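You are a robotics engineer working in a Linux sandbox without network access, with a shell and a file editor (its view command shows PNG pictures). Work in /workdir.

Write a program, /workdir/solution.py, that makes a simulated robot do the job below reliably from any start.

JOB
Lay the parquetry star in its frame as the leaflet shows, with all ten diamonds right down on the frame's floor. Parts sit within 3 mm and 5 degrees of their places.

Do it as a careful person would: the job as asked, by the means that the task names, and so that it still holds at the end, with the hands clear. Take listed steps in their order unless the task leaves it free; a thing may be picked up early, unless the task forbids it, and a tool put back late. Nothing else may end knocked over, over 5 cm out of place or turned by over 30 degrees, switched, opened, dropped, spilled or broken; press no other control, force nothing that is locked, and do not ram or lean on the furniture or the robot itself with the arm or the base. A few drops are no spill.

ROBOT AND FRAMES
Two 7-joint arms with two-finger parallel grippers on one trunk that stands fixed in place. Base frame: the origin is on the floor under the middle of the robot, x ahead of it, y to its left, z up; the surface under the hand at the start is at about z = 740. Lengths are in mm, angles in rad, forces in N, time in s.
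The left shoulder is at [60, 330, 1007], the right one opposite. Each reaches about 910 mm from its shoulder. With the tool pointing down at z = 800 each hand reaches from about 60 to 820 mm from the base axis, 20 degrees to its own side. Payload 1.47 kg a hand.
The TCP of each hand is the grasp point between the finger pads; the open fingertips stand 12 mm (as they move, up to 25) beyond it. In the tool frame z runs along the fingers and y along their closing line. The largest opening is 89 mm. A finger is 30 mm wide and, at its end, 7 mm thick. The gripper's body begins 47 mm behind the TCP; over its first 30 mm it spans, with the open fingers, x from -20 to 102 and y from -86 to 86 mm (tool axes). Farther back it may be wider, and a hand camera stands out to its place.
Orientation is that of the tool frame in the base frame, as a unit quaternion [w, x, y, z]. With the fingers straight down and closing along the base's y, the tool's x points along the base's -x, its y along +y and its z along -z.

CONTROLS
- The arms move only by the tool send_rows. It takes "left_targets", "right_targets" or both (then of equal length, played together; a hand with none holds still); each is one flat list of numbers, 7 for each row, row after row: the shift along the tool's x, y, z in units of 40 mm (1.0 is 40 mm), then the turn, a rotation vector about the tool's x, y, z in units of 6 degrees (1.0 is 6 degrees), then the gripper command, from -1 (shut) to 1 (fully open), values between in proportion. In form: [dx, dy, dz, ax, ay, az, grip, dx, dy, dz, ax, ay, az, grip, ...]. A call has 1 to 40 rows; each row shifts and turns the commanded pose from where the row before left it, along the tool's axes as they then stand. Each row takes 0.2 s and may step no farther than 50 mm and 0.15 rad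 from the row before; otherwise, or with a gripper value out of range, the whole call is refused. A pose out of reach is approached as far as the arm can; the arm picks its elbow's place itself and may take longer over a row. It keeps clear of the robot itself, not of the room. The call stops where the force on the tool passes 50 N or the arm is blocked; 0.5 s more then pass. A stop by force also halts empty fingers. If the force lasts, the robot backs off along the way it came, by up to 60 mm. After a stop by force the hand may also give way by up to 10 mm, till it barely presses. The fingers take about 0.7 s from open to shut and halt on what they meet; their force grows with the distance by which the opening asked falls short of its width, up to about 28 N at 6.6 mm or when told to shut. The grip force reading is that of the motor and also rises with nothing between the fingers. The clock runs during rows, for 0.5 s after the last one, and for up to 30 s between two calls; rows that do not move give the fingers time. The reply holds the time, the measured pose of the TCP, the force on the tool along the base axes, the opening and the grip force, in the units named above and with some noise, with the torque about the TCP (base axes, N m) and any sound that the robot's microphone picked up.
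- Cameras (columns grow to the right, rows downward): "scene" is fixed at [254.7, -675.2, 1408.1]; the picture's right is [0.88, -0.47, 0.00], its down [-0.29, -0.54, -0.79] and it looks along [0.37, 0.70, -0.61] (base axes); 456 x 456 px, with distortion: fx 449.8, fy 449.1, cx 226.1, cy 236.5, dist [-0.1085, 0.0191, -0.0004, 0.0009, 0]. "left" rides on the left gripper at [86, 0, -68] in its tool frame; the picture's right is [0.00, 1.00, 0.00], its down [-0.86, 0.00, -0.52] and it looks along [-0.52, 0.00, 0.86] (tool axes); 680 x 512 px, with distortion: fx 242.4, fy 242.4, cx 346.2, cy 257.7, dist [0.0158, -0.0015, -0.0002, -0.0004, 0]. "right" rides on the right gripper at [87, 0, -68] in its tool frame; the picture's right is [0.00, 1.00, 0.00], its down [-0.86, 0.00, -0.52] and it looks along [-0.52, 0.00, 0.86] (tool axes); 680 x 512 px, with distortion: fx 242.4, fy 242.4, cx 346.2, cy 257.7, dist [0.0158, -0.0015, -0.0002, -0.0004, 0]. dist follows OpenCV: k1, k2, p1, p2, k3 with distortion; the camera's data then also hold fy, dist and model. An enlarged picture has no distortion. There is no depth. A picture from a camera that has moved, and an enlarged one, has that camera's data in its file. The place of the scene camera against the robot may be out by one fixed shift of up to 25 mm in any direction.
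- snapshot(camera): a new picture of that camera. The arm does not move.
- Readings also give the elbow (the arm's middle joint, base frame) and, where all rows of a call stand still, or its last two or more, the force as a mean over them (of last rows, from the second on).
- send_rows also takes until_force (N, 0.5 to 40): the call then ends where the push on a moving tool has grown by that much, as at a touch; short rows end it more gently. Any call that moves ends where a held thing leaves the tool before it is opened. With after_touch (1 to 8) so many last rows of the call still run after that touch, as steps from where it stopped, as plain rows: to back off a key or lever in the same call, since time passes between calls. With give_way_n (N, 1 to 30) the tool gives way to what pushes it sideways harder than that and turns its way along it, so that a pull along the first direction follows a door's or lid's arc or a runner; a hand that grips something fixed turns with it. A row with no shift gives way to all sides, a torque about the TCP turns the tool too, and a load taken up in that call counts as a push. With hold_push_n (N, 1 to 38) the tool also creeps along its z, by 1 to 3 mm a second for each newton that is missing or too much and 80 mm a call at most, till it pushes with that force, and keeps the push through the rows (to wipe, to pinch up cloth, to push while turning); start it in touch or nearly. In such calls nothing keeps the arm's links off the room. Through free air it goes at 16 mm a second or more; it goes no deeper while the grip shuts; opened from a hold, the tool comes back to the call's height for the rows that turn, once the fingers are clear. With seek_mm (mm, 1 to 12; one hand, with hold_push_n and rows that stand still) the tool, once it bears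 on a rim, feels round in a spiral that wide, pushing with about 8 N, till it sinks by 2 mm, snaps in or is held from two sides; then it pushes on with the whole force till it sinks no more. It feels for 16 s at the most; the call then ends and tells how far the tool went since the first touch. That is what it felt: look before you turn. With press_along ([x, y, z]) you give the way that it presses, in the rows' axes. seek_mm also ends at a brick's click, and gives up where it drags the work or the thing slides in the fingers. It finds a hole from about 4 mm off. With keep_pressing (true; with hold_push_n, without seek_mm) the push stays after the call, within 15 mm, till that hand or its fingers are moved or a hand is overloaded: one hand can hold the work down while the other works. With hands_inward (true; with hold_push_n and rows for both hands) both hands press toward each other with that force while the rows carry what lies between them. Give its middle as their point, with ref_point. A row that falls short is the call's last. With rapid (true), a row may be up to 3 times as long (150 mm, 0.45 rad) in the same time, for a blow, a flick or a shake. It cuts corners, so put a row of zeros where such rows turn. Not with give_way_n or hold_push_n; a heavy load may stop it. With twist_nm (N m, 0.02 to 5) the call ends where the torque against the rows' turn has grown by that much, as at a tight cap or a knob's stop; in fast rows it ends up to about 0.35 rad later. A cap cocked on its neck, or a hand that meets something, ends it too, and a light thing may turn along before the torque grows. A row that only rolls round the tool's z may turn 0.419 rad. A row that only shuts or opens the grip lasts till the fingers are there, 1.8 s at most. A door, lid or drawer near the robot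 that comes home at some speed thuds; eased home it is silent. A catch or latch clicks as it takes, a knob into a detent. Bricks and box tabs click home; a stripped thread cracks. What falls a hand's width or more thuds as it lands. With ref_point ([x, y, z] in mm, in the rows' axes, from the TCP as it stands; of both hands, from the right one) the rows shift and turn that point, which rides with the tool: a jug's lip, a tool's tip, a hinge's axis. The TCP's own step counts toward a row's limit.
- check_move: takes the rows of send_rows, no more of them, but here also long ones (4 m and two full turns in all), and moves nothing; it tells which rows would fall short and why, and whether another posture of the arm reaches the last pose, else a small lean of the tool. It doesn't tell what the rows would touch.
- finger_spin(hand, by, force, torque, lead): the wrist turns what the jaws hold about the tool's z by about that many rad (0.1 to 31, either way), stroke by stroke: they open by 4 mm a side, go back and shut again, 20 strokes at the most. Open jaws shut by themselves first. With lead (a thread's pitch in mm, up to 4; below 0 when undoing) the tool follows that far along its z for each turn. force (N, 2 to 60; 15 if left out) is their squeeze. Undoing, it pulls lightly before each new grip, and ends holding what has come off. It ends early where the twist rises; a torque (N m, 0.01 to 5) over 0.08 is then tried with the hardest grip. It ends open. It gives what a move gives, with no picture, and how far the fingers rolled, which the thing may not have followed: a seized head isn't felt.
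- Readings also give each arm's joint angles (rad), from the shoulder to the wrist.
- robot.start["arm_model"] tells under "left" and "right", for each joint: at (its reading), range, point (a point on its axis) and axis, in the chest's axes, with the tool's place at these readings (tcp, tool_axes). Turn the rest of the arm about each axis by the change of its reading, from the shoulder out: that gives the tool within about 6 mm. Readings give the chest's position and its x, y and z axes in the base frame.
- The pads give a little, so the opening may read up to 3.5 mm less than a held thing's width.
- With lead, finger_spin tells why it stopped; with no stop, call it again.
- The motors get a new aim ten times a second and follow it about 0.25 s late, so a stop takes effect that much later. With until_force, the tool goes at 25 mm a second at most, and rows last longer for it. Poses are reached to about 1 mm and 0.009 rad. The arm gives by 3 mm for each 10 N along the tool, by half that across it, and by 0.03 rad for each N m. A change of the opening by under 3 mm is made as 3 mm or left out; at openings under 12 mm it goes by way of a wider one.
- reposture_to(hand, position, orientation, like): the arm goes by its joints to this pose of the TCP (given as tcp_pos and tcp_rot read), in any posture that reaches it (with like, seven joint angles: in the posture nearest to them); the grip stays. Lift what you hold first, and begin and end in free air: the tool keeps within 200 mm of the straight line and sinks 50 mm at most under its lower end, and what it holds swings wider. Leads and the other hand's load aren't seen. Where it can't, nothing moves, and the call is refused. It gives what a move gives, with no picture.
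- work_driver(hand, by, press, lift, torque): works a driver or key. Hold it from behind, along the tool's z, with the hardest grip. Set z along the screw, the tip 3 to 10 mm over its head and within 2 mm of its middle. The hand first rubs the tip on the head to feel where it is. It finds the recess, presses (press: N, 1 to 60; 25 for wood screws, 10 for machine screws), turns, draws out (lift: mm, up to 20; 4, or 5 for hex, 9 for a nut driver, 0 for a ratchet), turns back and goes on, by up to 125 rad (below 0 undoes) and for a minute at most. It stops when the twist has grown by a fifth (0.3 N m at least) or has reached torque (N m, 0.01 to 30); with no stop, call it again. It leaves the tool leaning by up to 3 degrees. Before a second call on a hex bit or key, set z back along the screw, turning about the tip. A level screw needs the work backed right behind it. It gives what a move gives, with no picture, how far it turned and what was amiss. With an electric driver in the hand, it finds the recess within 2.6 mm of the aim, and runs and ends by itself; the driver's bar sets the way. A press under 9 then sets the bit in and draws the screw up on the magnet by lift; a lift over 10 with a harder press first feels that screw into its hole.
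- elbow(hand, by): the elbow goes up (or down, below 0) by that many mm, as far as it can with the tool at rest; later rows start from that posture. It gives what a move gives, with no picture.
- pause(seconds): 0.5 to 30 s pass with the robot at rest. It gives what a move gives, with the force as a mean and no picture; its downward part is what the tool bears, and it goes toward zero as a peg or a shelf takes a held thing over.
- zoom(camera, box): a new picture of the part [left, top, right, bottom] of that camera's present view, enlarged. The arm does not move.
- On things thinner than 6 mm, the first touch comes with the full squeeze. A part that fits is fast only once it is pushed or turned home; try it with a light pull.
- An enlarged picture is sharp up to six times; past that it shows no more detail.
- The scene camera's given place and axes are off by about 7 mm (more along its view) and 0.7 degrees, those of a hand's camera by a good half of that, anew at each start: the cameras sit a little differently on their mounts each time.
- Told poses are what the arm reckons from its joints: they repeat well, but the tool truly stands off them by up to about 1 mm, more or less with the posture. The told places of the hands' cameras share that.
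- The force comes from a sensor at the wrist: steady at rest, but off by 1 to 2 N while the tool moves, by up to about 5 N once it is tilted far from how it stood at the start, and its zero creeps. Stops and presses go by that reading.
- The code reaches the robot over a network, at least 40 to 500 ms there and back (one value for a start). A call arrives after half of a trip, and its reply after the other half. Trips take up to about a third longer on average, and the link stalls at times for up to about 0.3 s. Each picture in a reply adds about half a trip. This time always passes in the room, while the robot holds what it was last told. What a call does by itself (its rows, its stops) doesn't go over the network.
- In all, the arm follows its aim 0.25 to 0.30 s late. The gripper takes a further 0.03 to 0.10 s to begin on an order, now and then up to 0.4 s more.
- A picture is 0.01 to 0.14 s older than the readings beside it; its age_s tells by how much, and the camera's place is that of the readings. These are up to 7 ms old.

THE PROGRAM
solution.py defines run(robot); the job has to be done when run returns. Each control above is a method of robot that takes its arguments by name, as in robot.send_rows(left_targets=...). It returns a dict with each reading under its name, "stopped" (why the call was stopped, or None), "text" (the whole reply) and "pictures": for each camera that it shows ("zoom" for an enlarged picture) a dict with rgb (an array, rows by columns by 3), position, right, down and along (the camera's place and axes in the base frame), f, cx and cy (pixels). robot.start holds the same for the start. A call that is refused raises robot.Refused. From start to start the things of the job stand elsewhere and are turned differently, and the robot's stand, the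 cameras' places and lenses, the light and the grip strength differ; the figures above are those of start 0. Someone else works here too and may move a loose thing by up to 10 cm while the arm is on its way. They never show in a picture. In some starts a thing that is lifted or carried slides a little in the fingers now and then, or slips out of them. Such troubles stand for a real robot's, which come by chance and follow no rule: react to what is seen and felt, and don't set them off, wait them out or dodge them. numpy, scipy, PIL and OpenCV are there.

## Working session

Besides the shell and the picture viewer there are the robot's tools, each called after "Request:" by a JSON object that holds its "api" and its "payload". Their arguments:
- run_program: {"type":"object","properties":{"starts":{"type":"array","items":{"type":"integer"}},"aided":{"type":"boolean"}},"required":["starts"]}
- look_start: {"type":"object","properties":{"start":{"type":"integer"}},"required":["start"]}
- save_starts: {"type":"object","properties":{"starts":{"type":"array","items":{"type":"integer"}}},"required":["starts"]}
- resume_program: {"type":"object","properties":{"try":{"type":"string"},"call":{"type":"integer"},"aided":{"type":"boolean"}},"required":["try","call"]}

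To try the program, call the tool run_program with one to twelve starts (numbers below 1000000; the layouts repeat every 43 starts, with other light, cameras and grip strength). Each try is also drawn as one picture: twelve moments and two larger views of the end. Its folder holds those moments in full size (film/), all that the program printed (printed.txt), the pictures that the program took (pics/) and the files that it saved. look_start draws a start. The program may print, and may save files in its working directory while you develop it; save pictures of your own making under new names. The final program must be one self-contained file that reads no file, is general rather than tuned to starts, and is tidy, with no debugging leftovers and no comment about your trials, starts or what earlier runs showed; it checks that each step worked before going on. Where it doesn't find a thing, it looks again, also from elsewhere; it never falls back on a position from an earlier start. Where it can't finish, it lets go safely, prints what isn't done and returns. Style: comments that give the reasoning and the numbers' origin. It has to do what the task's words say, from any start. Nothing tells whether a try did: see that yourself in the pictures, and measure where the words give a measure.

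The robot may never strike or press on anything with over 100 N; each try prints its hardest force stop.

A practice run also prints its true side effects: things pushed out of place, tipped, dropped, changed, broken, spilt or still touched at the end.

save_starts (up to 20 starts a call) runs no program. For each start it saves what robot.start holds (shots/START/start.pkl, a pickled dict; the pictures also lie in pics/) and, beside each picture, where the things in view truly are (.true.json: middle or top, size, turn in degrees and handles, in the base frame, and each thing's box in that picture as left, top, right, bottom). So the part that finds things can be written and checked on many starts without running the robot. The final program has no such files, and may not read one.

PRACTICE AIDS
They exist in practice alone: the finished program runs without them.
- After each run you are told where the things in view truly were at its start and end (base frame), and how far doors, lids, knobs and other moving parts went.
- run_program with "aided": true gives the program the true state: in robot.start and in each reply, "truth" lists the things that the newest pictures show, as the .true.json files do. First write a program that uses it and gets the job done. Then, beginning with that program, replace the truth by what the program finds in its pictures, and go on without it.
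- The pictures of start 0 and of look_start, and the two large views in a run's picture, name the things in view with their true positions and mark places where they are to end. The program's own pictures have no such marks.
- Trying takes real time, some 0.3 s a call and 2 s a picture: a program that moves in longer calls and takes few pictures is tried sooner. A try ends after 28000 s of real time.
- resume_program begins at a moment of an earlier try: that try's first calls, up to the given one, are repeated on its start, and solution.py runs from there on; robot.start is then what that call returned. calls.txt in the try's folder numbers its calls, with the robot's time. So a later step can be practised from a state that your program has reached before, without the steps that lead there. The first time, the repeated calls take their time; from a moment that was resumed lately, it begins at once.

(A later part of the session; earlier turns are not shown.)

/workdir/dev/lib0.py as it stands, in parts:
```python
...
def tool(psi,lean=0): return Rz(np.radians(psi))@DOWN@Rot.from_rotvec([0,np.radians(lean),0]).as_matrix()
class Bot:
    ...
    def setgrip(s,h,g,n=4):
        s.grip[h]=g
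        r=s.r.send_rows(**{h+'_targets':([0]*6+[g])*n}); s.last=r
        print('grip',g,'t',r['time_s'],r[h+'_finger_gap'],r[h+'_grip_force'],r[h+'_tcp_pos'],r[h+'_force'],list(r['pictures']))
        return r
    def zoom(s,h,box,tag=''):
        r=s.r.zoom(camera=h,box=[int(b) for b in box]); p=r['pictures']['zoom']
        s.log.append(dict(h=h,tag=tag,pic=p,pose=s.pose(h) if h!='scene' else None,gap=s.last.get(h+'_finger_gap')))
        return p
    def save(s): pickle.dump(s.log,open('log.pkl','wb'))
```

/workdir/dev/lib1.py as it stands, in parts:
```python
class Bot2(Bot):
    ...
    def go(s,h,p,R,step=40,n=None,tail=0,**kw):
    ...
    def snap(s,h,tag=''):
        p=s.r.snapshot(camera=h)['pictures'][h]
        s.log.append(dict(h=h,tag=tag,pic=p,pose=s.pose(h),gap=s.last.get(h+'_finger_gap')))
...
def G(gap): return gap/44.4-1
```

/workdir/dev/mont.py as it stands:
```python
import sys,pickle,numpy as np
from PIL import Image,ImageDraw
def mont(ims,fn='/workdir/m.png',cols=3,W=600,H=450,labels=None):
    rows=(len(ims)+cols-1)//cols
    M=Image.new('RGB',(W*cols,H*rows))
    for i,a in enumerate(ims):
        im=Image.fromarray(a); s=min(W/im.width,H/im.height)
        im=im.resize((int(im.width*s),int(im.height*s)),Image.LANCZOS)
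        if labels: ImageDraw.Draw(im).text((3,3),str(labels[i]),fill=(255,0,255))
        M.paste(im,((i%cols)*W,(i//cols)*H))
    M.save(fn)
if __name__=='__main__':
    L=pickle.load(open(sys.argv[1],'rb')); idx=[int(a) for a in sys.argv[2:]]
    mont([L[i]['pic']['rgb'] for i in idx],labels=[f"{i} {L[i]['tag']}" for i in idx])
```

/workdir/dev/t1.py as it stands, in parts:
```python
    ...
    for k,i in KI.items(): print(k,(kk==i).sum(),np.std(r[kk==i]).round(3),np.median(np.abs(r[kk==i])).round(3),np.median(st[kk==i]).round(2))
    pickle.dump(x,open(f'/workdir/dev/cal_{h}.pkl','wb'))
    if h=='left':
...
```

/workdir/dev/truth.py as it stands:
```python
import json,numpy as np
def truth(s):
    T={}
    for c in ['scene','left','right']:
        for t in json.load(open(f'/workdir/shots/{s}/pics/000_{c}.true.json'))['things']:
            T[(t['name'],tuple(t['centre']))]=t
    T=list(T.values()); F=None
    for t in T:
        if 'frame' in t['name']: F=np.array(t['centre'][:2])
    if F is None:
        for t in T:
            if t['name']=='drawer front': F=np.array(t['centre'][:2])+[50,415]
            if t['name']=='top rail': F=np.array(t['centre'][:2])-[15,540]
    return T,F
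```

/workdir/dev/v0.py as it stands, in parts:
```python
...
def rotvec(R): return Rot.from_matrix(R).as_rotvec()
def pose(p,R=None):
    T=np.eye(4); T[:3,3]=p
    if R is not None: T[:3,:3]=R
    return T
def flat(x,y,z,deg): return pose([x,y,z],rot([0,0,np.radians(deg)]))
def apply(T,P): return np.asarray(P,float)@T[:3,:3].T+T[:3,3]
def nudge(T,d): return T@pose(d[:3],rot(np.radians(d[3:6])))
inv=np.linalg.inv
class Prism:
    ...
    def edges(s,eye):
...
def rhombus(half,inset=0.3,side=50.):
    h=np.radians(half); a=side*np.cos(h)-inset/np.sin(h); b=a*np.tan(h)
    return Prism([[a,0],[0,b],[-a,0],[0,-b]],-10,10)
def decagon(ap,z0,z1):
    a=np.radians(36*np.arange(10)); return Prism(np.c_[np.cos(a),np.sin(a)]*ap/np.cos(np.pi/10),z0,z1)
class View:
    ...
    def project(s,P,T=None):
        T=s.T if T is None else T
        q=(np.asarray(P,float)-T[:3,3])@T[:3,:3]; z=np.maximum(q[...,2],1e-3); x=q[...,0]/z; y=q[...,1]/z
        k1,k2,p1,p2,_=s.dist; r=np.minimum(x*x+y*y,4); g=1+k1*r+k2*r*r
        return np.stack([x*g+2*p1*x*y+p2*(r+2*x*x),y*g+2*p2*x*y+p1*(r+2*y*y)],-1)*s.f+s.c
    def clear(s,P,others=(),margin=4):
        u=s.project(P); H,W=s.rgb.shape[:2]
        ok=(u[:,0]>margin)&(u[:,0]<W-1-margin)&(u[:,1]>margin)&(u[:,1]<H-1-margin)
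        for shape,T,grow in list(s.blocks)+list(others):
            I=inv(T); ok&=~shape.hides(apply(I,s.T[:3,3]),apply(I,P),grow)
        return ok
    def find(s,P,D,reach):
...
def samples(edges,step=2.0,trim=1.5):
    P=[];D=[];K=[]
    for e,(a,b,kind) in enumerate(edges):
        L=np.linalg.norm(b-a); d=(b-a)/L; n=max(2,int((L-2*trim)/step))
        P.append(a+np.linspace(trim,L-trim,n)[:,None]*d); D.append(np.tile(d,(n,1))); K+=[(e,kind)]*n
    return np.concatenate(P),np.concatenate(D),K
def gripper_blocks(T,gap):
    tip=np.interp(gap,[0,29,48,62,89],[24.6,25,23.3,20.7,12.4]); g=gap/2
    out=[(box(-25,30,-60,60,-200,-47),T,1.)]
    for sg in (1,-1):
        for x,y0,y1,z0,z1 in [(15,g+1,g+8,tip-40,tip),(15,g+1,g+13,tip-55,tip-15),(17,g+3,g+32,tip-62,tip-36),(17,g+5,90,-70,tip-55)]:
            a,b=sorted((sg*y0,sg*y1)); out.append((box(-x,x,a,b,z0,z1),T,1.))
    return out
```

View /workdir/m.png

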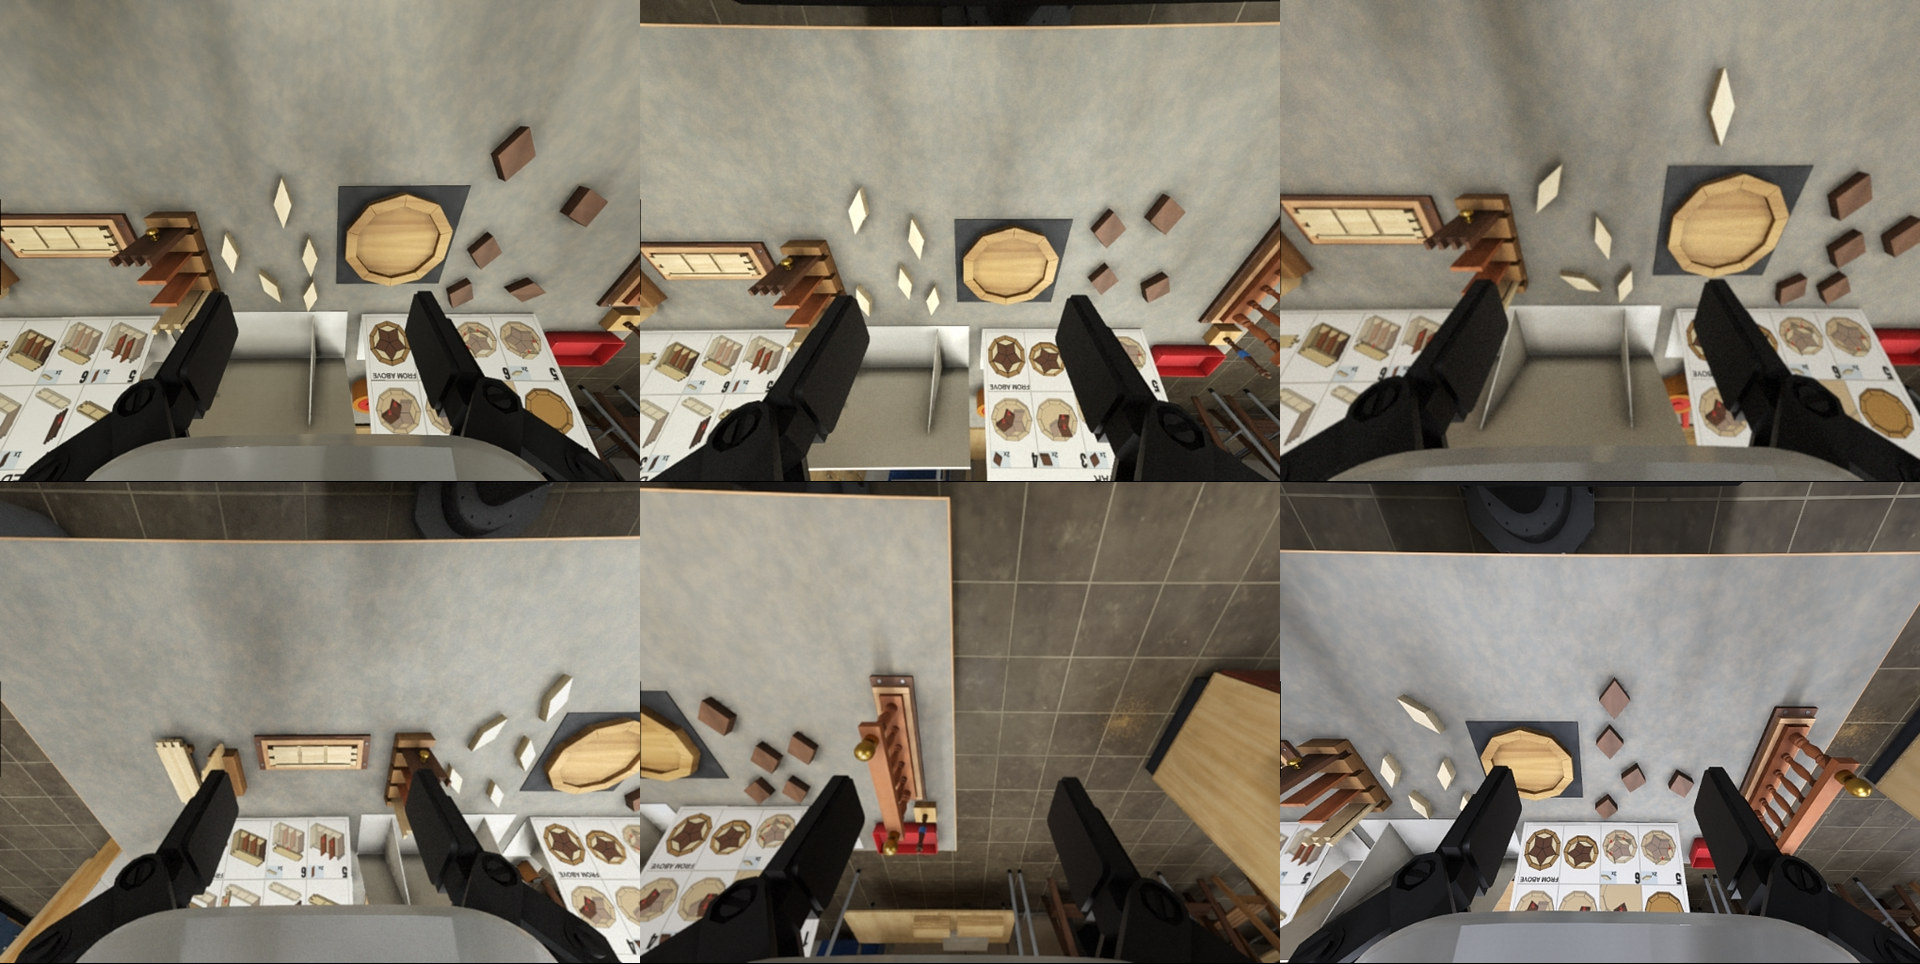

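```bash
cd /workdir; cat > dev/t2.py <<'EOF'
import pickle,sys
sys.path.insert(0,'/workdir/dev')
from v0 import *
from truth import truth
from mont import mont
np.set_printoptions(precision=2,suppress=True,linewidth=150)
def chroma(rgb):
    l=np.log(rgb.astype(np.float32)+3); return np.stack([l[...,0]-l[...,1],l[...,1]-l[...,2],l[...,1]],-1)
S={'b':[],'s':[],'f':[],'t':[],'mat':[],'white':[]}
for s in range(43):
    T,F=truth(s); st=pickle.load(open(f'/workdir/shots/{s}/start.pkl','rb'))
    for h in ('left','right'):
        v=View(st['pictures'][h]); q=st[h+'_tcp_rot']
        if abs(st[h+'_tcp_pos'][1])>400: continue
        v.blocks=gripper_blocks(pose(st[h+'_tcp_pos'],Rot.from_quat(q[1:]+q[:1]).as_matrix()),89)
        C=chroma(cv2.GaussianBlur(v.rgb,(0,0),1.0))
        def at(P):
            P=np.array(P,float); u=v.project(P[v.clear(P)]).round().astype(int); return C[u[:,1],u[:,0]]
        g=np.array([[x,y,740] for x in np.arange(-300,-220,8) for y in np.arange(-300,300,8)])+[*F,0]
        t=at(g)
        if len(t)<50: continue
        w=np.median(t,0); S['white'].append(w[None]); S['t'].append(t-w)
        S['f'].append(at([[F[0]+x,F[1]+y,751] for x in (-40,0,40) for y in (-40,0,40)])-w)
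        S['mat'].append(at([[F[0]-100,F[1]+y,743] for y in (-90,90)])-w)
        for d in T:
            if 'diamond' in d['name'] and (d['name'][0]=='b')==(h=='left'): S[d['name'][0]].append(at([[*d['centre'][:2],760]])-w)
for k,v in S.items(): print(k,len(np.concatenate(v))); print(np.percentile(np.concatenate(v),[0.5,5,50,95,99.5],axis=0).T)
L=pickle.load(open('/workdir/runs/009_start5/log.pkl','rb'))
ims=[]
for i in (20,23,25,33,35,37):
    C=chroma(cv2.GaussianBlur(L[i]['pic']['rgb'],(0,0),1.5))
    ims.append(np.clip(np.stack([128+C[...,0]*300,128+C[...,1]*250,0*C[...,0]+100],-1),0,255).astype(np.uint8))
mont(ims,W=480,H=360)
EOF
python3 dev/t2.py
```

```text
b 195
[[ 0.16  0.17  0.2   0.25  0.26]
 [ 0.04  0.06  0.1   0.15  0.16]
 [-0.56 -0.49 -0.37 -0.22 -0.14]]
s 165
[[-0.02 -0.01  0.03  0.05  0.06]
 [-0.    0.03  0.06  0.09  0.09]
 [-1.48  0.25  0.34  0.43  0.47]]
f 625
[[ 0.12  0.13  0.17  0.24  0.26]
 [ 0.19  0.25  0.33  0.4   0.43]
 [-0.33 -0.14  0.05  0.17  0.22]]
t 48127
[[-0.02 -0.01  0.    0.01  0.02]
 [-0.02 -0.01  0.    0.02  0.03]
 [-0.25 -0.13  0.    0.07  0.11]]
mat 146
[[-0.07 -0.06 -0.04 -0.02 -0.01]
 [-0.12 -0.11 -0.09 -0.06 -0.04]
 [-1.2  -1.06 -0.8  -0.69 -0.64]]
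white 73
[[-0.08 -0.06  0.01  0.07  0.1 ]
 [ 0.01  0.02  0.07  0.13  0.17]
 [ 4.87  4.97  5.12  5.26  5.29]]
```

View /workdir/m.png

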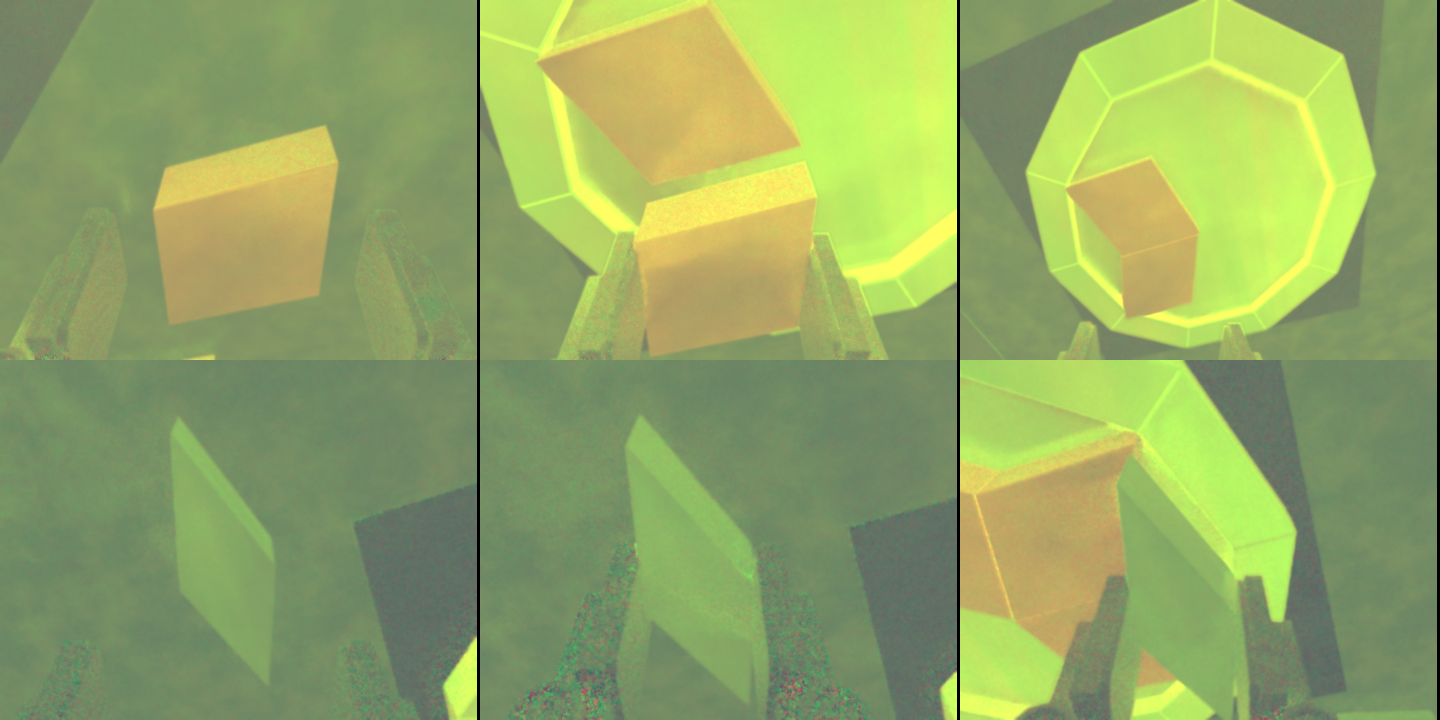

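```bash
cd /workdir; cat >> dev/v0.py <<'EOF'
def fit(views,poses,edges_of,sigma,reaches,others=(),x=None,floor=0.08):
    sigma=np.asarray(sigma,float); x=np.zeros(len(sigma)) if x is None else x.copy()
    for reach in reaches:
        obs=[]
        for v,(C,T) in zip(views,poses(x)):
            v.T=C
            P,D,K=samples(edges_of(apply(inv(T),C[:3,3]))); K=np.array([k[0] for k in K])
            ok=v.clear(apply(T,P),others); P,D,K=P[ok],D[ok],K[ok]
            u,n,st,px=v.find(apply(T,P),D@T[:3,:3].T,reach)
            obs.append((P,u,n,st,px,K))
        def res(x): return np.concatenate([((v.project(apply(T,o[0]),C)-o[1])*o[2]).sum(1)/o[4] for v,(C,T),o in zip(views,poses(x),obs)])
        st=np.concatenate([o[3] for o in obs]); r=res(x)
        J=np.stack([(res(x+d*1e-3)-r)/1e-3 for d in np.eye(len(x))],1)
        x1=x.copy()
        for it in range(6):
            e=r+J@(x1-x); s=reach*(0.5 if it<2 else 0.25)
            w=np.clip(st/0.3,0,1)*(st>floor)/(1+(e/s)**2)**2/0.25**2
            x1=np.linalg.solve(J.T@(J*w[:,None])+np.diag(sigma**-2.),J.T@(w*(J@x-r)))
        x=x1
    return x,res(x),st,obs
EOF
cat > dev/t3.py <<'EOF'
import pickle,sys
sys.path.insert(0,'/workdir/dev')
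from v0 import *
from mont import mont
np.set_printoptions(precision=2,suppress=True,linewidth=170)
L=pickle.load(open('/workdir/runs/009_start5/log.pkl','rb'))
cal={h:pickle.load(open(f'/workdir/dev/cal_{h}.pkl','rb')) for h in ('left','right')}
start=[(492,294,-9),(510,183,1),(620,223,0),(469,-157,-2)]
ims=[]
def frame_edges(eye):
    E=[e for e in decagon(97.85,-18,0).edges(eye) if e[2]!='vert']
    inn=decagon(77.05,-10,0)
    return E+[(inn.corners[i],inn.corners[(i+1)%10],'in') for i in range(10)]
for j in range(4):
    sh=rhombus(36 if j<3 else 18); T0=flat(*start[j][:2],750,start[j][2]); G=None
    for l in L[12+7*j:12+7*j+6]:
        v=View(l['pic']); Tt=pose(*l['pose']); v.T=nudge(v.told,cal[l['h']][:6]); v.blocks=gripper_blocks(Tt,l['gap']); C=v.T
        if G is not None: T0=Tt@G
        x,r,st,obs=fit([v],lambda x:[(C,nudge(T0,x))],sh.edges,[5,5,5,2,2,5],[4,2,1,.5,.4])
        T=nudge(T0,x); g=inv(Tt)@T
        x2=fit([v],lambda x:[(C,nudge(T0,x))],sh.edges,[5,5,.01,.01,.01,5],[4,2,1,.5,.4])[0]; g2=inv(Tt)@nudge(T0,x2)
        if l['tag']=='gripped': G=g2
        K=obs[0][5]
        print(j,l['tag'].ljust(8),T[:3,3],np.degrees(rotvec(T[:3,:3])),'inhand',g[:3,3],'zfix',g2[:3,3],np.degrees(np.arctan2(g2[1,0],g2[0,0])).round(2),'n',len(r),'in',np.mean(np.abs(r)<.25).round(2),np.array([np.median(r[K==k]) for k in np.unique(K)]))
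        if l['tag'] in('hover','down'):
            F0=flat(*cal[l['h']][6:10]); x,r,st,_=fit([v],lambda x:[(C,nudge(F0,x))],frame_edges,[5,5,1,.1,.1,5],[2,1,.5,.4],others=[(sh,T,1.5)])
            print('        frame',x,len(r),np.mean(np.abs(r)<.25).round(2))
        if (j,l['tag']) in [(1,'atgrip'),(1,'down'),(3,'gripped'),(3,'down')]:
            im=cv2.resize(v.rgb,None,fx=2,fy=2,interpolation=cv2.INTER_CUBIC)
            for u in obs[0][1]: cv2.circle(im,(int(u[0]*2+1),int(u[1]*2+1)),2,(0,255,0),-1)
            for s_,T_,g_ in v.blocks: cv2.polylines(im,[cv2.convexHull((v.project(apply(T_,s_.corners))*2).astype(np.int32))],True,(255,255,0))
            ims.append(im)
mont(ims,cols=2,W=680,H=513)
EOF
time python3 dev/t3.py
```

```text
0 before   [493.16 294.54 750.9 ] [-0.9   0.67 -9.11] inhand [-0.12 -0.64 79.1 ] zfix [-0.78 -0.53 80.  ] -143.76 n 131 in 0.82 [ 0.01 -0.01 -0.01  0.01 -0.4   0.06 -0.01]
0 atgrip   [492.97 294.41 750.53] [ 0.11  0.01 -8.99] inhand [-0.5  -1.19 24.96] zfix [-0.82 -1.23 25.5 ] -143.88 n 131 in 0.96 [ 0.01 -0.01  0.02 -0.    0.01  0.06 -0.02]
0 gripped  [494.21 296.39 748.9 ] [  0.43  -1.41 -10.71] inhand [-2.27  0.01 27.  ] zfix [-1.56 -0.25 25.9 ] -142.98 n 118 in 0.86 [ 0.01 -0.   -0.14 -0.01 -0.12  0.27  0.  ]
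0 hover    [620.32 -22.27 784.73] [  0.24  -1.71 -37.64] inhand [-2.55  0.33 26.99] zfix [-1.47  0.33 25.9 ] -143.47 n 116 in 0.78 [ 0.   -0.   -0.18 -0.02 -0.03 -0.78 -0.13]
        frame [ 0.42 -0.18  0.43 -0.   -0.09 -0.07] 359 0.96
0 hover    [620.18 -22.1  784.93] [  0.25  -1.85 -37.68] inhand [-2.42  0.49 26.79] zfix [-1.9   0.39 25.9 ] -143.2 n 115 in 0.87 [ 0.01 -0.01 -0.17 -0.03 -0.07  0.03  0.  ]
        frame [ 0.5  -0.    0.35  0.05 -0.03  0.05] 102 1.0
0 down     [619.27 -22.63 760.28] [  0.45  -1.21 -37.5 ] inhand [-2.12  0.61 26.92] zfix [-1.33  0.55 25.9 ] -142.97 n 115 in 0.88 [ 0.    0.01 -0.15 -0.04 -0.14  0.09 -0.03]
        frame [ 0.28 -0.09  0.31 -0.   -0.07  0.01] 108 1.0
1 before   [511.37 183.49 750.77] [-1.    0.59  0.95] inhand [-1.4  -1.   78.43] zfix [-2.04 -0.88 79.21] -143.68 n 131 in 0.82 [ 0.01 -0.   -0.01  0.01 -0.42  0.08 -0.01]
1 atgrip   [511.5  183.5  750.67] [ 0.11 -0.01  1.09] inhand [-1.31 -0.64 23.23] zfix [-2.5  -0.59 23.9 ] -143.59 n 131 in 0.97 [ 0.01 -0.01  0.02 -0.    0.05  0.07 -0.01]
1 gripped  [512.92 184.74 748.83] [ 0.61 -1.46 -0.11] inhand [-3.24 -0.42 25.08] zfix [-2.51 -0.74 23.91] -143.44 n 110 in 0.94 [ 0.    0.02 -0.16 -0.02 -0.07  0.1  -0.22]
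1 hover    [619.3   26.56 786.26] [ 0.9  -1.25 34.84] inhand [-3.12 -1.11 25.35] zfix [-1.53 -1.43 23.91] -143.59 n 109 in 0.85 [-0.   -0.   -0.12 -0.01 -0.04 -0.78 -0.31]
        frame [ 0.39  0.22  0.2   0.04 -0.01 -0.02] 355 0.94
1 hover    [619.13  26.65 786.34] [ 1.05 -1.32 34.88] inhand [-3.16 -0.93 25.27] zfix [-2.24 -1.33 23.91] -143.42 n 110 in 0.95 [ 0.    0.   -0.18 -0.02 -0.05  0.69 -0.18]
        frame [0.34 0.24 0.27 0.04 0.05 0.02] 103 0.98
1 down     [619.12  20.85 764.65] [-1.33  0.52 35.67] inhand [ 2.74 -2.05 20.45] zfix [-0.39 -1.06 23.91] -143.59 n 111 in 0.91 [ 0.01 -0.01  0.02 -0.    0.01  0.02 -0.07]
        frame [-0.04 -0.02  0.3   0.05  0.02  0.01] 101 0.99
2 before   [621.62 223.45 750.9 ] [-0.94  0.59 -0.5 ] inhand [-2.42 -0.54 78.19] zfix [-3.11 -0.41 79.08] -143.2 n 131 in 0.82 [ 0.01 -0.01 -0.01  0.01 -0.42  0.07 -0.02]
2 atgrip   [621.4  223.56 750.65] [ 0.13 -0.03 -0.36] inhand [-2.18 -0.56 23.64] zfix [-3.37 -0.58 24.28] -143.18 n 131 in 0.93 [ 0.01 -0.01  0.02 -0.    0.1   0.05 -0.02]
2 gripped  [622.39 224.98 749.16] [ 0.59 -1.24 -1.31] inhand [-3.85  0.07 25.31] zfix [-3.4  -0.15 24.47] -143.2 n 119 in 0.86 [ 0.01 -0.01 -0.11 -0.03 -0.13  1.13 -0.1 ]
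2 hover    [571.34  40.32 786.34] [  2.45   0.68 106.56] inhand [-2.2  -0.98 25.76] zfix [-1.06 -1.19 24.5 ] -143.33 n 110 in 0.86 [ 0.01  0.02 -0.04 -0.01 -0.2   2.68 -0.12]
        frame [ 0.16  0.09  0.11 -0.04  0.03 -0.06] 358 0.85
2 hover    [571.07  40.32 786.38] [  2.43   0.11 106.48] inhand [-2.41 -0.82 25.71] zfix [-0.85 -1.   24.5 ] -143.38 n 106 in 0.95 [ 0.01  0.03 -0.14 -0.01 -0.06  0.62 -0.11]
        frame [ 0.03  0.11  0.12 -0.04  0.03 -0.05] 102 0.99
2 down     [572.1   39.95 761.29] [  1.45   1.15 107.35] inhand [-1.38 -1.48 24.7 ] zfix [-0.9  -1.56 24.5 ] -143.6 n 109 in 0.85 [ 0.01  0.    0.06  0.   -0.06 -0.16  0.03]
        frame [-0.16  0.28  0.48  0.02  0.07 -0.14] 109 0.97
3 before   [ 469.15 -156.12  750.3 ] [-0.86 -0.24 -2.32] inhand [ 0.6   1.18 79.69] zfix [ 0.26  1.27 80.  ] 162.4 n 126 in 1.0 [-0.03 -0.18 -0.   -0.02  0.02 -0.03  0.02]
3 atgrip   [ 469.65 -156.71  749.61] [-0.95 -0.72 -2.15] inhand [-0.01  1.21 27.69] zfix [ 0.13  1.38 27.3 ] 162.47 n 126 in 0.93 [-0.03 -0.16 -0.01 -0.01  0.02 -0.01  0.01]
3 gripped  [ 469.43 -157.92  749.44] [-0.91 -0.79 -1.66] inhand [-0.16  0.15 27.96] zfix [ 0.28  0.31 27.4 ] 162.04 n 111 in 0.9 [-0.04  0.74 -0.01 -0.01  0.01  0.    0.  ]
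3 hover    [649.35   0.59 784.5 ] [ -1.18   0.3  -89.92] inhand [ 0.93 -1.24 27.3 ] zfix [ 0.59 -1.16 27.41] 162.27 n 116 in 0.85 [ 0.01  2.47 -0.03 -0.    0.14 -0.05 -0.02]
        frame [-0.27  0.13 -0.34  0.11  0.08 -0.03] 420 0.61
3 hover    [649.16  -0.08 783.87] [ -0.99  -0.2  -89.76] inhand [ 0.23 -1.21 27.93] zfix [ 0.38 -1.05 27.41] 162.03 n 111 in 0.93 [ 0.01  0.05 -0.02 -0.    0.02  0.   -0.03]
        frame [-0.18  0.24 -0.32 -0.01  0.02  0.05] 139 0.61
3 down     [649.2    0.4  767.83] [ -1.16   0.19 -89.82] inhand [ 0.24 -1.08 27.97] zfix [ 0.89 -0.91 27.4 ] 162.43 n 116 in 0.97 [-0.    0.69 -0.    0.    0.03 -0.03 -0.01]
        frame [-0.67  1.26  0.95  0.   -0.01  0.04] 114 0.65
real	0m2.729s
user	0m2.739s
sys	0m0.187s
```

View /workdir/m.png

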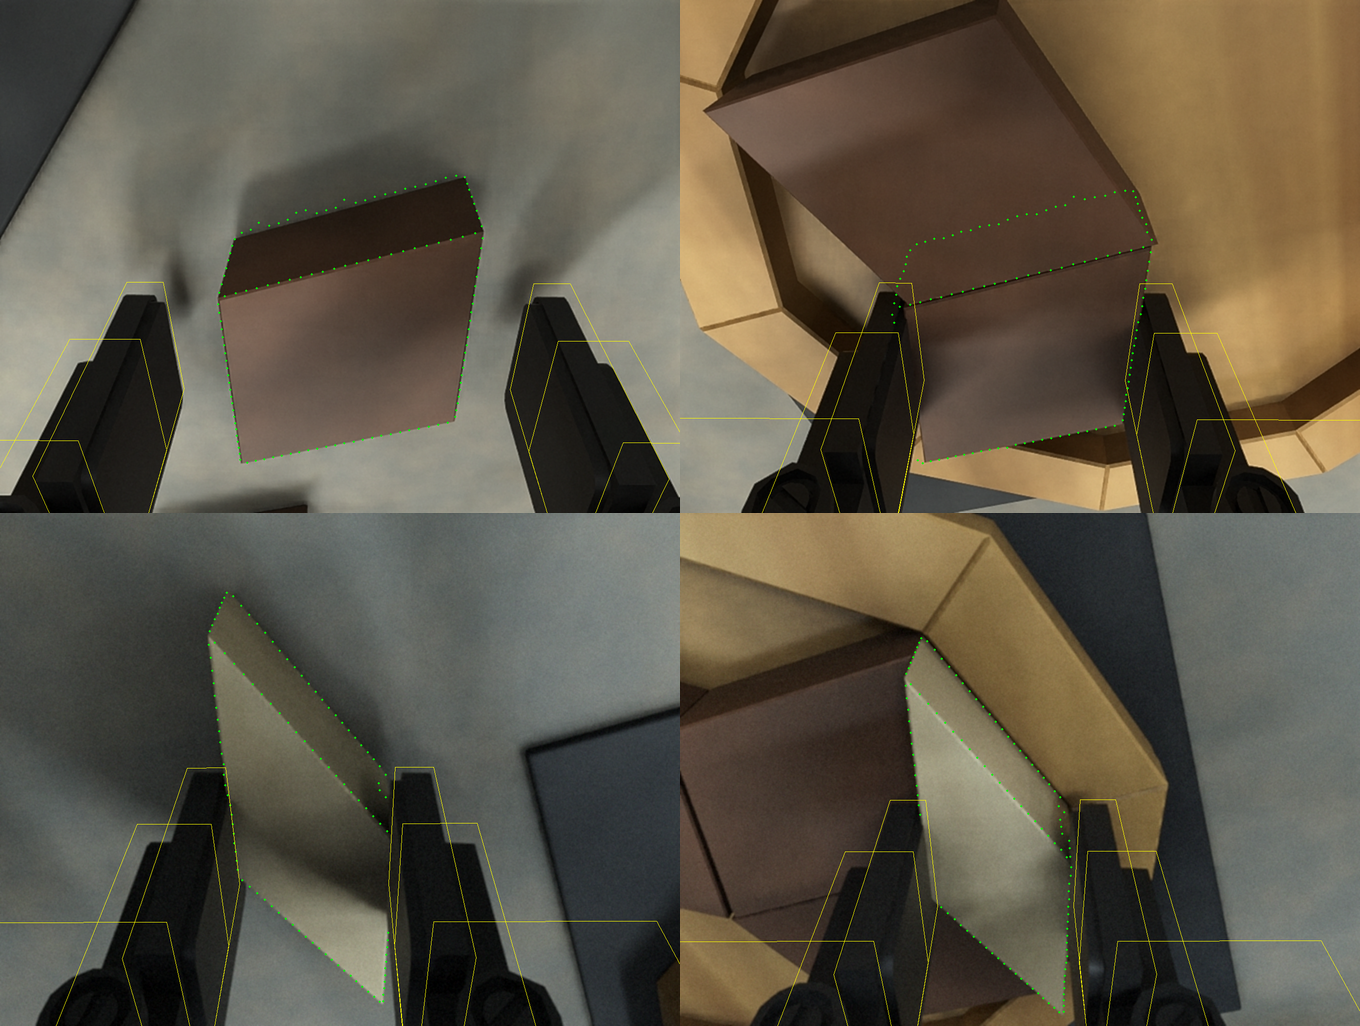

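```bash
cd /workdir; cat > dev/e4.py <<'EOF'
def run(robot):
    b=Bot2(robot); T=robot.start['truth']
    F=np.array([585.,0.])
    b.go('right',[380,-330,950],tool(-20))
    def P(r,a): return F+r*np.array([np.cos(np.radians(a)),np.sin(np.radians(a))])
    def job(h,c,th,slot,chir,psi_place,half,width):
        c=np.array(c,float); sg=1 if h=='left' else -1
        psi=((th+chir*half)*sg+30)%180-30; psi*=sg
        tip={47:23.3,29:25}[width]
        b.grip[h]=G(width+16)
        b.go(h,np.r_[c,830],tool(psi),tail=2)
        b.go(h,np.r_[c,760-7+tip],tool(psi),step=15,tail=2)
        b.zoom(h,[246,205,446,355],'atgrip')
        b.setgrip(h,-1,1)
        b.zoom(h,[246,205,446,355],'gripped')
        b.go(h,np.r_[c,812],tool(psi),step=15)
        b.go(h,np.r_[slot,812],tool(psi_place),step=25,tail=2)
        b.zoom(h,[246,205,446,355],'hover')
        b.zoom(h,[290,225,403,310],'hover6')
        b.go(h,np.r_[slot,775],tool(psi_place),step=1.5,until_force=3)
        print(b.last['text'][:60],[k for k in b.last if not k.startswith(('left_','right_','chest'))])
        b.zoom(h,[246,205,446,355],'down')
        b.setgrip(h,G(width+8),2)
        print([k for k in b.last if not k.startswith(('left_','right_','chest'))])
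        b.go(h,np.r_[slot,850],tool(psi_place),tail=2)
        print([k for k in b.last if not k.startswith(('left_','right_','chest'))])
    job('left',(493,294.4),-9,P(40.45,-36)+[.9,.5],1,0,36,47)
    b.zoom('left',[200,120,313,205],'rim6')
    # slide a diamond with shut fingertips
    for c,psi in (((511,183),90),):
        b.grip['left']=-1
        b.go('left',[*c,820],tool(psi))
        b.go('left',[*c,790],tool(psi),step=10)
        b.go('left',[*c,778],tool(psi),step=1,until_force=2)
        b.go('left',[c[0]-60,c[1],b.pose('left')[0][2]],tool(psi),step=5,hold_push_n=4)
        b.go('left',[c[0]-60,c[1],830],tool(psi),step=10,tail=2)
    b.go('left',[380,330,950],tool(20))
    job('right',(469.4,-156.5),-2,P(65.45,-72),1,0,18,29)
    for c,psi in (((654,-232),-90),):
        b.grip['right']=-1
        b.go('right',[*c,820],tool(psi))
        b.go('right',[*c,790],tool(psi),step=10)
        b.go('right',[*c,778],tool(psi),step=1,until_force=2)
        b.go('right',[c[0]-50,c[1]+40,b.pose('right')[0][2]-1],tool(psi),step=5)
        b.go('right',[c[0]-50,c[1]+40,830],tool(psi),step=10,tail=2)
        b.snap('right')
    b.save()
EOF
cat dev/lib0.py dev/lib1.py dev/e4.py > solution.py
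```

```text
(no output)
```

Request:
{"api": "run_program", "payload": {"starts": [5], "aided": true}}

```text
start 5: the program ran to its end; ended at 60 s after 40 calls; force stops 1, the hardest at 50 N; side effects: none; picture: runs/010_start5/film.png
truly, at the start (base frame, mm): broad diamond middle [510.0, 183.0, 750.0], turned -89.0 degrees; broad diamond middle [492.0, 294.0, 750.0], turned -99.0 degrees; broad diamond middle [620.0, 223.0, 750.0], turned -90.0 degrees; broad diamond middle [720.0, 180.0, 750.0], turned -99.0 degrees; broad diamond middle [720.0, 268.0, 750.0], turned -89.0 degrees; slim diamond middle [469.0, -157.0, 750.0], turned -92.0 degrees; slim diamond middle [437.0, -321.0, 750.0], turned -43.0 degrees; slim diamond middle [654.0, -232.0, 750.0], turned -89.0 degrees; slim diamond middle [691.0, -149.0, 750.0], turned -87.0 degrees; slim diamond middle [677.0, -287.0, 750.0], turned 100.0 degrees; brass finial middle [488.0, 540.0, 895.0], turned -180.0 degrees; ten-sided frame middle [585.0, 0.0, 752.0], turned -90.0 degrees; drawer front middle [535.0, -415.0, 808.0], turned 0.0 degrees; top rail middle [600.0, 540.0, 868.0], turned 180.0 degrees; spindle middle [534.0, 540.0, 816.0], turned -180.0 degrees; divider middle [595.0, -415.0, 800.0], turned 0.0 degrees
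truly, at the end (base frame, mm): broad diamond middle [452.0, 183.0, 750.0], turned -89.0 degrees; broad diamond middle [617.0, -22.0, 761.0], turned -127.0 degrees; broad diamond middle [620.0, 223.0, 750.0], turned -90.0 degrees; broad diamond middle [720.0, 180.0, 750.0], turned -99.0 degrees; broad diamond middle [720.0, 268.0, 750.0], turned -89.0 degrees; slim diamond middle [598.0, -61.0, 767.0], turned -108.0 degrees; slim diamond middle [437.0, -321.0, 750.0], turned -43.0 degrees; slim diamond middle [633.0, -212.0, 750.0], turned -89.0 degrees; slim diamond middle [691.0, -149.0, 750.0], turned -87.0 degrees; slim diamond middle [677.0, -287.0, 750.0], turned 100.0 degrees; ten-sided frame middle [585.0, 0.0, 752.0], turned -90.0 degrees; divider middle [595.0, -415.0, 800.0], turned 0.0 degrees; divider middle [645.0, -415.0, 800.0], turned 0.0 degrees; drawer front middle [535.0, -415.0, 808.0], turned 0.0 degrees; slotted block middle [620.0, -415.0, 755.0], turned 0.0 degrees; drawer back middle [695.0, -415.0, 808.0], turned 0.0 degrees
, 4.4] gap 0.0 None
left t 31.7 at [450.6 182.9 828.7] err [-0.4 -0.1 -1.3] [-0.08 -0.08  0.  ] F [0.0, 0.4, -0.6] gap 0.0 None
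left t 34.2 at [379.4 329.8 948.9] err [-0.6 -0.2 -1.1] [-0.21 -0.15  0.04] F [0.1, -0.1, 0.0] gap 0.0 None
right t 36.4 at [ 469.  -155.4  830.5] err [-0.4  1.1  0.5] [-0.1  -0.13  0.1 ] F [-0.1, -0.3, 0.3] gap 45.3 None
right t 38.2 at [ 469.  -156.   778.1] err [-0.4  0.5  0.1] [-0.1  -0.13  0.1 ] F [-0.4, -0.2, 0.3] gap 45.3 None
grip -1 t 39.5 28.8 27.5 [469.0, -156.1, 778.2] [-0.4, -0.4, 0.3] []
right t 40.9 at [ 469.3 -155.8  812.8] err [-0.1  0.7  0.8] [-0.08 -0.24  0.1 ] F [0.1, -0.3, 0.2] gap 28.8 None
right t 43.3 at [603.8 -60.5 812.4] err [-1.43  1.75  0.4 ] [-0.11 -0.23  0.34] F [-0.2, -0.2, 0.0] gap 28.8 None
right t 45.2 at [603.9 -60.6 808.4] err [-1.33  1.65 33.4 ] [-0.11 -0.23  0.34] F [-0.4, -0.2, 0.1] gap 28.8 stopped in row 5 (right hand): the force on the tool changed by as much as was asked; the commanded pose now lies on the row's line, as far along as the tool got
time_s: 45.2
left_tcp_pos: [379.6, 329.6, 948.5]
left_tcp_ro ['stopped', 'text', 'time_s', "right joints allow a turn about the tool's z of", 'stopped in row 5 (right hand)', 'truth', 'pictures']
grip -0.16666666666666663 t 46.5 36.9 0.2 [603.9, -60.6, 808.5] [-0.3, 0.0, 0.3] []
['stopped', 'text', 'time_s', "right joints allow a turn about the tool's z of", 'truth', 'pictures']
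right t 47.9 at [605.8 -62.5 849.7] err [ 0.57 -0.25 -0.3 ] [ 0.23  0.   -0.11] F [0.2, -0.1, 0.2] gap 36.9 None
['stopped', 'text', 'time_s', "right joints allow a turn about the tool's z of", 'truth', 'pictures']
right t 51.0 at [ 653.8 -231.5  819.6] err [-0.2  0.5 -0.4] [ 0.08  0.08 -0.  ] F [-0.5, 0.1, 0.2] gap 0.0 None
right t 52.2 at [ 653.9 -232.2  789.6] err [-0.1 -0.2 -0.4] [-0.    0.16  0.16] F [0.0, 0.1, 0.3] gap 0.0 None
right t 54.5 at [ 654.1 -232.5  784.2] err [ 0.1 -0.5  6.2] [0.08 0.08 0.16] F [-0.5, -0.3, 0.9] gap 0.0 stopped in row 9 (right hand): the force on the tool changed by as much as was asked; the commanded pose now lies on the row's line, as far along as the tool got
right t 57.4 at [ 614.7 -199.7  784.4] err [10.7 -7.7  1.2] [-0.16 -0.   -0.32] F [-0.4, 0.0, 0.8] gap 0.0 stopped in row 12 (right hand): the force on the tool passed its limit at 50 N (the readings are from after the stop); the commanded pose is now the measured one
right t 59.4 at [ 604.9 -192.2  830.4] err [ 0.9 -0.2  0.4] [ 0.   -0.16  0.16] F [-0.2, -0.1, 0.1] gap 0.0 None
```

```bash
cd /workdir; R=$(ls -d runs/*| tail -1); cat $R/printed.txt | cut -c1-150 | tail -42; python3 - <<EOF
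import pickle,sys
sys.path.insert(0,'/workdir/dev')
from mont import mont
L=pickle.load(open('$R/log.pkl','rb'))
mont([L[i]['pic']['rgb'] for i in (2,3,5,8,9,10)],W=680,H=513)
EOF
```

```text
right t 1.8 at [ 379.7 -330.5  949.7] err [-0.3 -0.5 -0.3] [ 0.09 -0.13  0.19] F [0.1, 0.1, 0.1] gap 88.7 None
left t 4.0 at [493.2 295.1 830. ] err [0.2 0.7 0. ] [ 0.22  0.05 -0.07] F [0.0, 0.1, -0.2] gap 62.9 None
left t 5.8 at [492.8 294.5 776.4] err [-0.2  0.1  0.1] [ 0.22  0.05 -0.07] F [-0.1, 0.1, 0.0] gap 62.9 None
grip -1 t 7.7 47.1 28.0 [492.9, 294.6, 776.4] [-0.4, 0.2, 0.0] []
left t 9.0 at [492.7 295.  812.2] err [-0.3  0.6  0.2] [ 0.22  0.05 -0.07] F [0.1, -0.2, -0.3] gap 47.1 None
left t 12.8 at [618.1 -23.5 812.4] err [-0.52 -0.22  0.4 ] [ 0.    0.11 -0.11] F [0.0, 0.3, -0.2] gap 47.1 None
left t 17.5 at [618.2 -23.6 787.3] err [-0.42 -0.32 12.3 ] [ 0.11  0.11 -0.11] F [-0.3, 0.3, 0.4] gap 47.1 stopped in row 19 (left hand): the force on
time_s: 17.5
left_tcp_pos: [618.2, -23.6, 787.3]
left_tcp_ro ['stopped', 'text', 'time_s', "left joints allow a turn about the tool's z of", 'stopped in row 19 (left hand)', 'truth', 'pictures']
grip 0.23873873873873874 t 18.8 55.2 0.1 [618.2, -23.7, 787.3] [-0.3, 0.1, -0.1] []
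['stopped', 'text', 'time_s', "left joints allow a turn about the tool's z of", 'truth', 'pictures']
left t 20.2 at [618.6 -22.6 850.2] err [-0.02  0.68  0.2 ] [ 0.   -0.23 -0.11] F [-0.3, 0.1, -0.2] gap 55.2 None
['stopped', 'text', 'time_s', "left joints allow a turn about the tool's z of", 'truth', 'pictures']
left t 23.4 at [510.1 183.5 819.2] err [-0.9  0.5 -0.8] [-0.24 -0.08  0.16] F [-0.3, 0.0, -0.1] gap 0.0 None
left t 24.6 at [510.6 183.2 789. ] err [-0.4  0.2 -1. ] [-0.16  0.    0.  ] F [-0.1, 0.2, 0.1] gap 0.0 None
left t 26.7 at [510.6 183.5 784.2] err [-0.4  0.5  6.2] [-0.08 -0.08  0.  ] F [-0.2, 0.3, 0.3] gap 0.0 stopped in row 8 (left hand): the force on the 
left t 29.7 at [452.1 182.9 784.1] err [ 1.1 -0.1 -0.1] [-0.08 -0.24  0.  ] F [1.3, -0.3, 4.4] gap 0.0 None
left t 31.7 at [450.6 182.9 828.7] err [-0.4 -0.1 -1.3] [-0.08 -0.08  0.  ] F [0.0, 0.4, -0.6] gap 0.0 None
left t 34.2 at [379.4 329.8 948.9] err [-0.6 -0.2 -1.1] [-0.21 -0.15  0.04] F [0.1, -0.1, 0.0] gap 0.0 None
right t 36.4 at [ 469.  -155.4  830.5] err [-0.4  1.1  0.5] [-0.1  -0.13  0.1 ] F [-0.1, -0.3, 0.3] gap 45.3 None
right t 38.2 at [ 469.  -156.   778.1] err [-0.4  0.5  0.1] [-0.1  -0.13  0.1 ] F [-0.4, -0.2, 0.3] gap 45.3 None
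grip -1 t 39.5 28.8 27.5 [469.0, -156.1, 778.2] [-0.4, -0.4, 0.3] []
right t 40.9 at [ 469.3 -155.8  812.8] err [-0.1  0.7  0.8] [-0.08 -0.24  0.1 ] F [0.1, -0.3, 0.2] gap 28.8 None
right t 43.3 at [603.8 -60.5 812.4] err [-1.43  1.75  0.4 ] [-0.11 -0.23  0.34] F [-0.2, -0.2, 0.0] gap 28.8 None
right t 45.2 at [603.9 -60.6 808.4] err [-1.33  1.65 33.4 ] [-0.11 -0.23  0.34] F [-0.4, -0.2, 0.1] gap 28.8 stopped in row 5 (right hand): the force 
time_s: 45.2
left_tcp_pos: [379.6, 329.6, 948.5]
left_tcp_ro ['stopped', 'text', 'time_s', "right joints allow a turn about the tool's z of", 'stopped in row 5 (right hand)', 'truth', 'pictures']
grip -0.16666666666666663 t 46.5 36.9 0.2 [603.9, -60.6, 808.5] [-0.3, 0.0, 0.3] []
['stopped', 'text', 'time_s', "right joints allow a turn about the tool's z of", 'truth', 'pictures']
right t 47.9 at [605.8 -62.5 849.7] err [ 0.57 -0.25 -0.3 ] [ 0.23  0.   -0.11] F [0.2, -0.1, 0.2] gap 36.9 None
['stopped', 'text', 'time_s', "right joints allow a turn about the tool's z of", 'truth', 'pictures']
right t 51.0 at [ 653.8 -231.5  819.6] err [-0.2  0.5 -0.4] [ 0.08  0.08 -0.  ] F [-0.5, 0.1, 0.2] gap 0.0 None
right t 52.2 at [ 653.9 -232.2  789.6] err [-0.1 -0.2 -0.4] [-0.    0.16  0.16] F [0.0, 0.1, 0.3] gap 0.0 None
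right t 54.5 at [ 654.1 -232.5  784.2] err [ 0.1 -0.5  6.2] [0.08 0.08 0.16] F [-0.5, -0.3, 0.9] gap 0.0 stopped in row 9 (right hand): the force on t
right t 57.4 at [ 614.7 -199.7  784.4] err [10.7 -7.7  1.2] [-0.16 -0.   -0.32] F [-0.4, 0.0, 0.8] gap 0.0 stopped in row 12 (right hand): the force o
right t 59.4 at [ 604.9 -192.2  830.4] err [ 0.9 -0.2  0.4] [ 0.   -0.16  0.16] F [-0.2, -0.1, 0.1] gap 0.0 None
```

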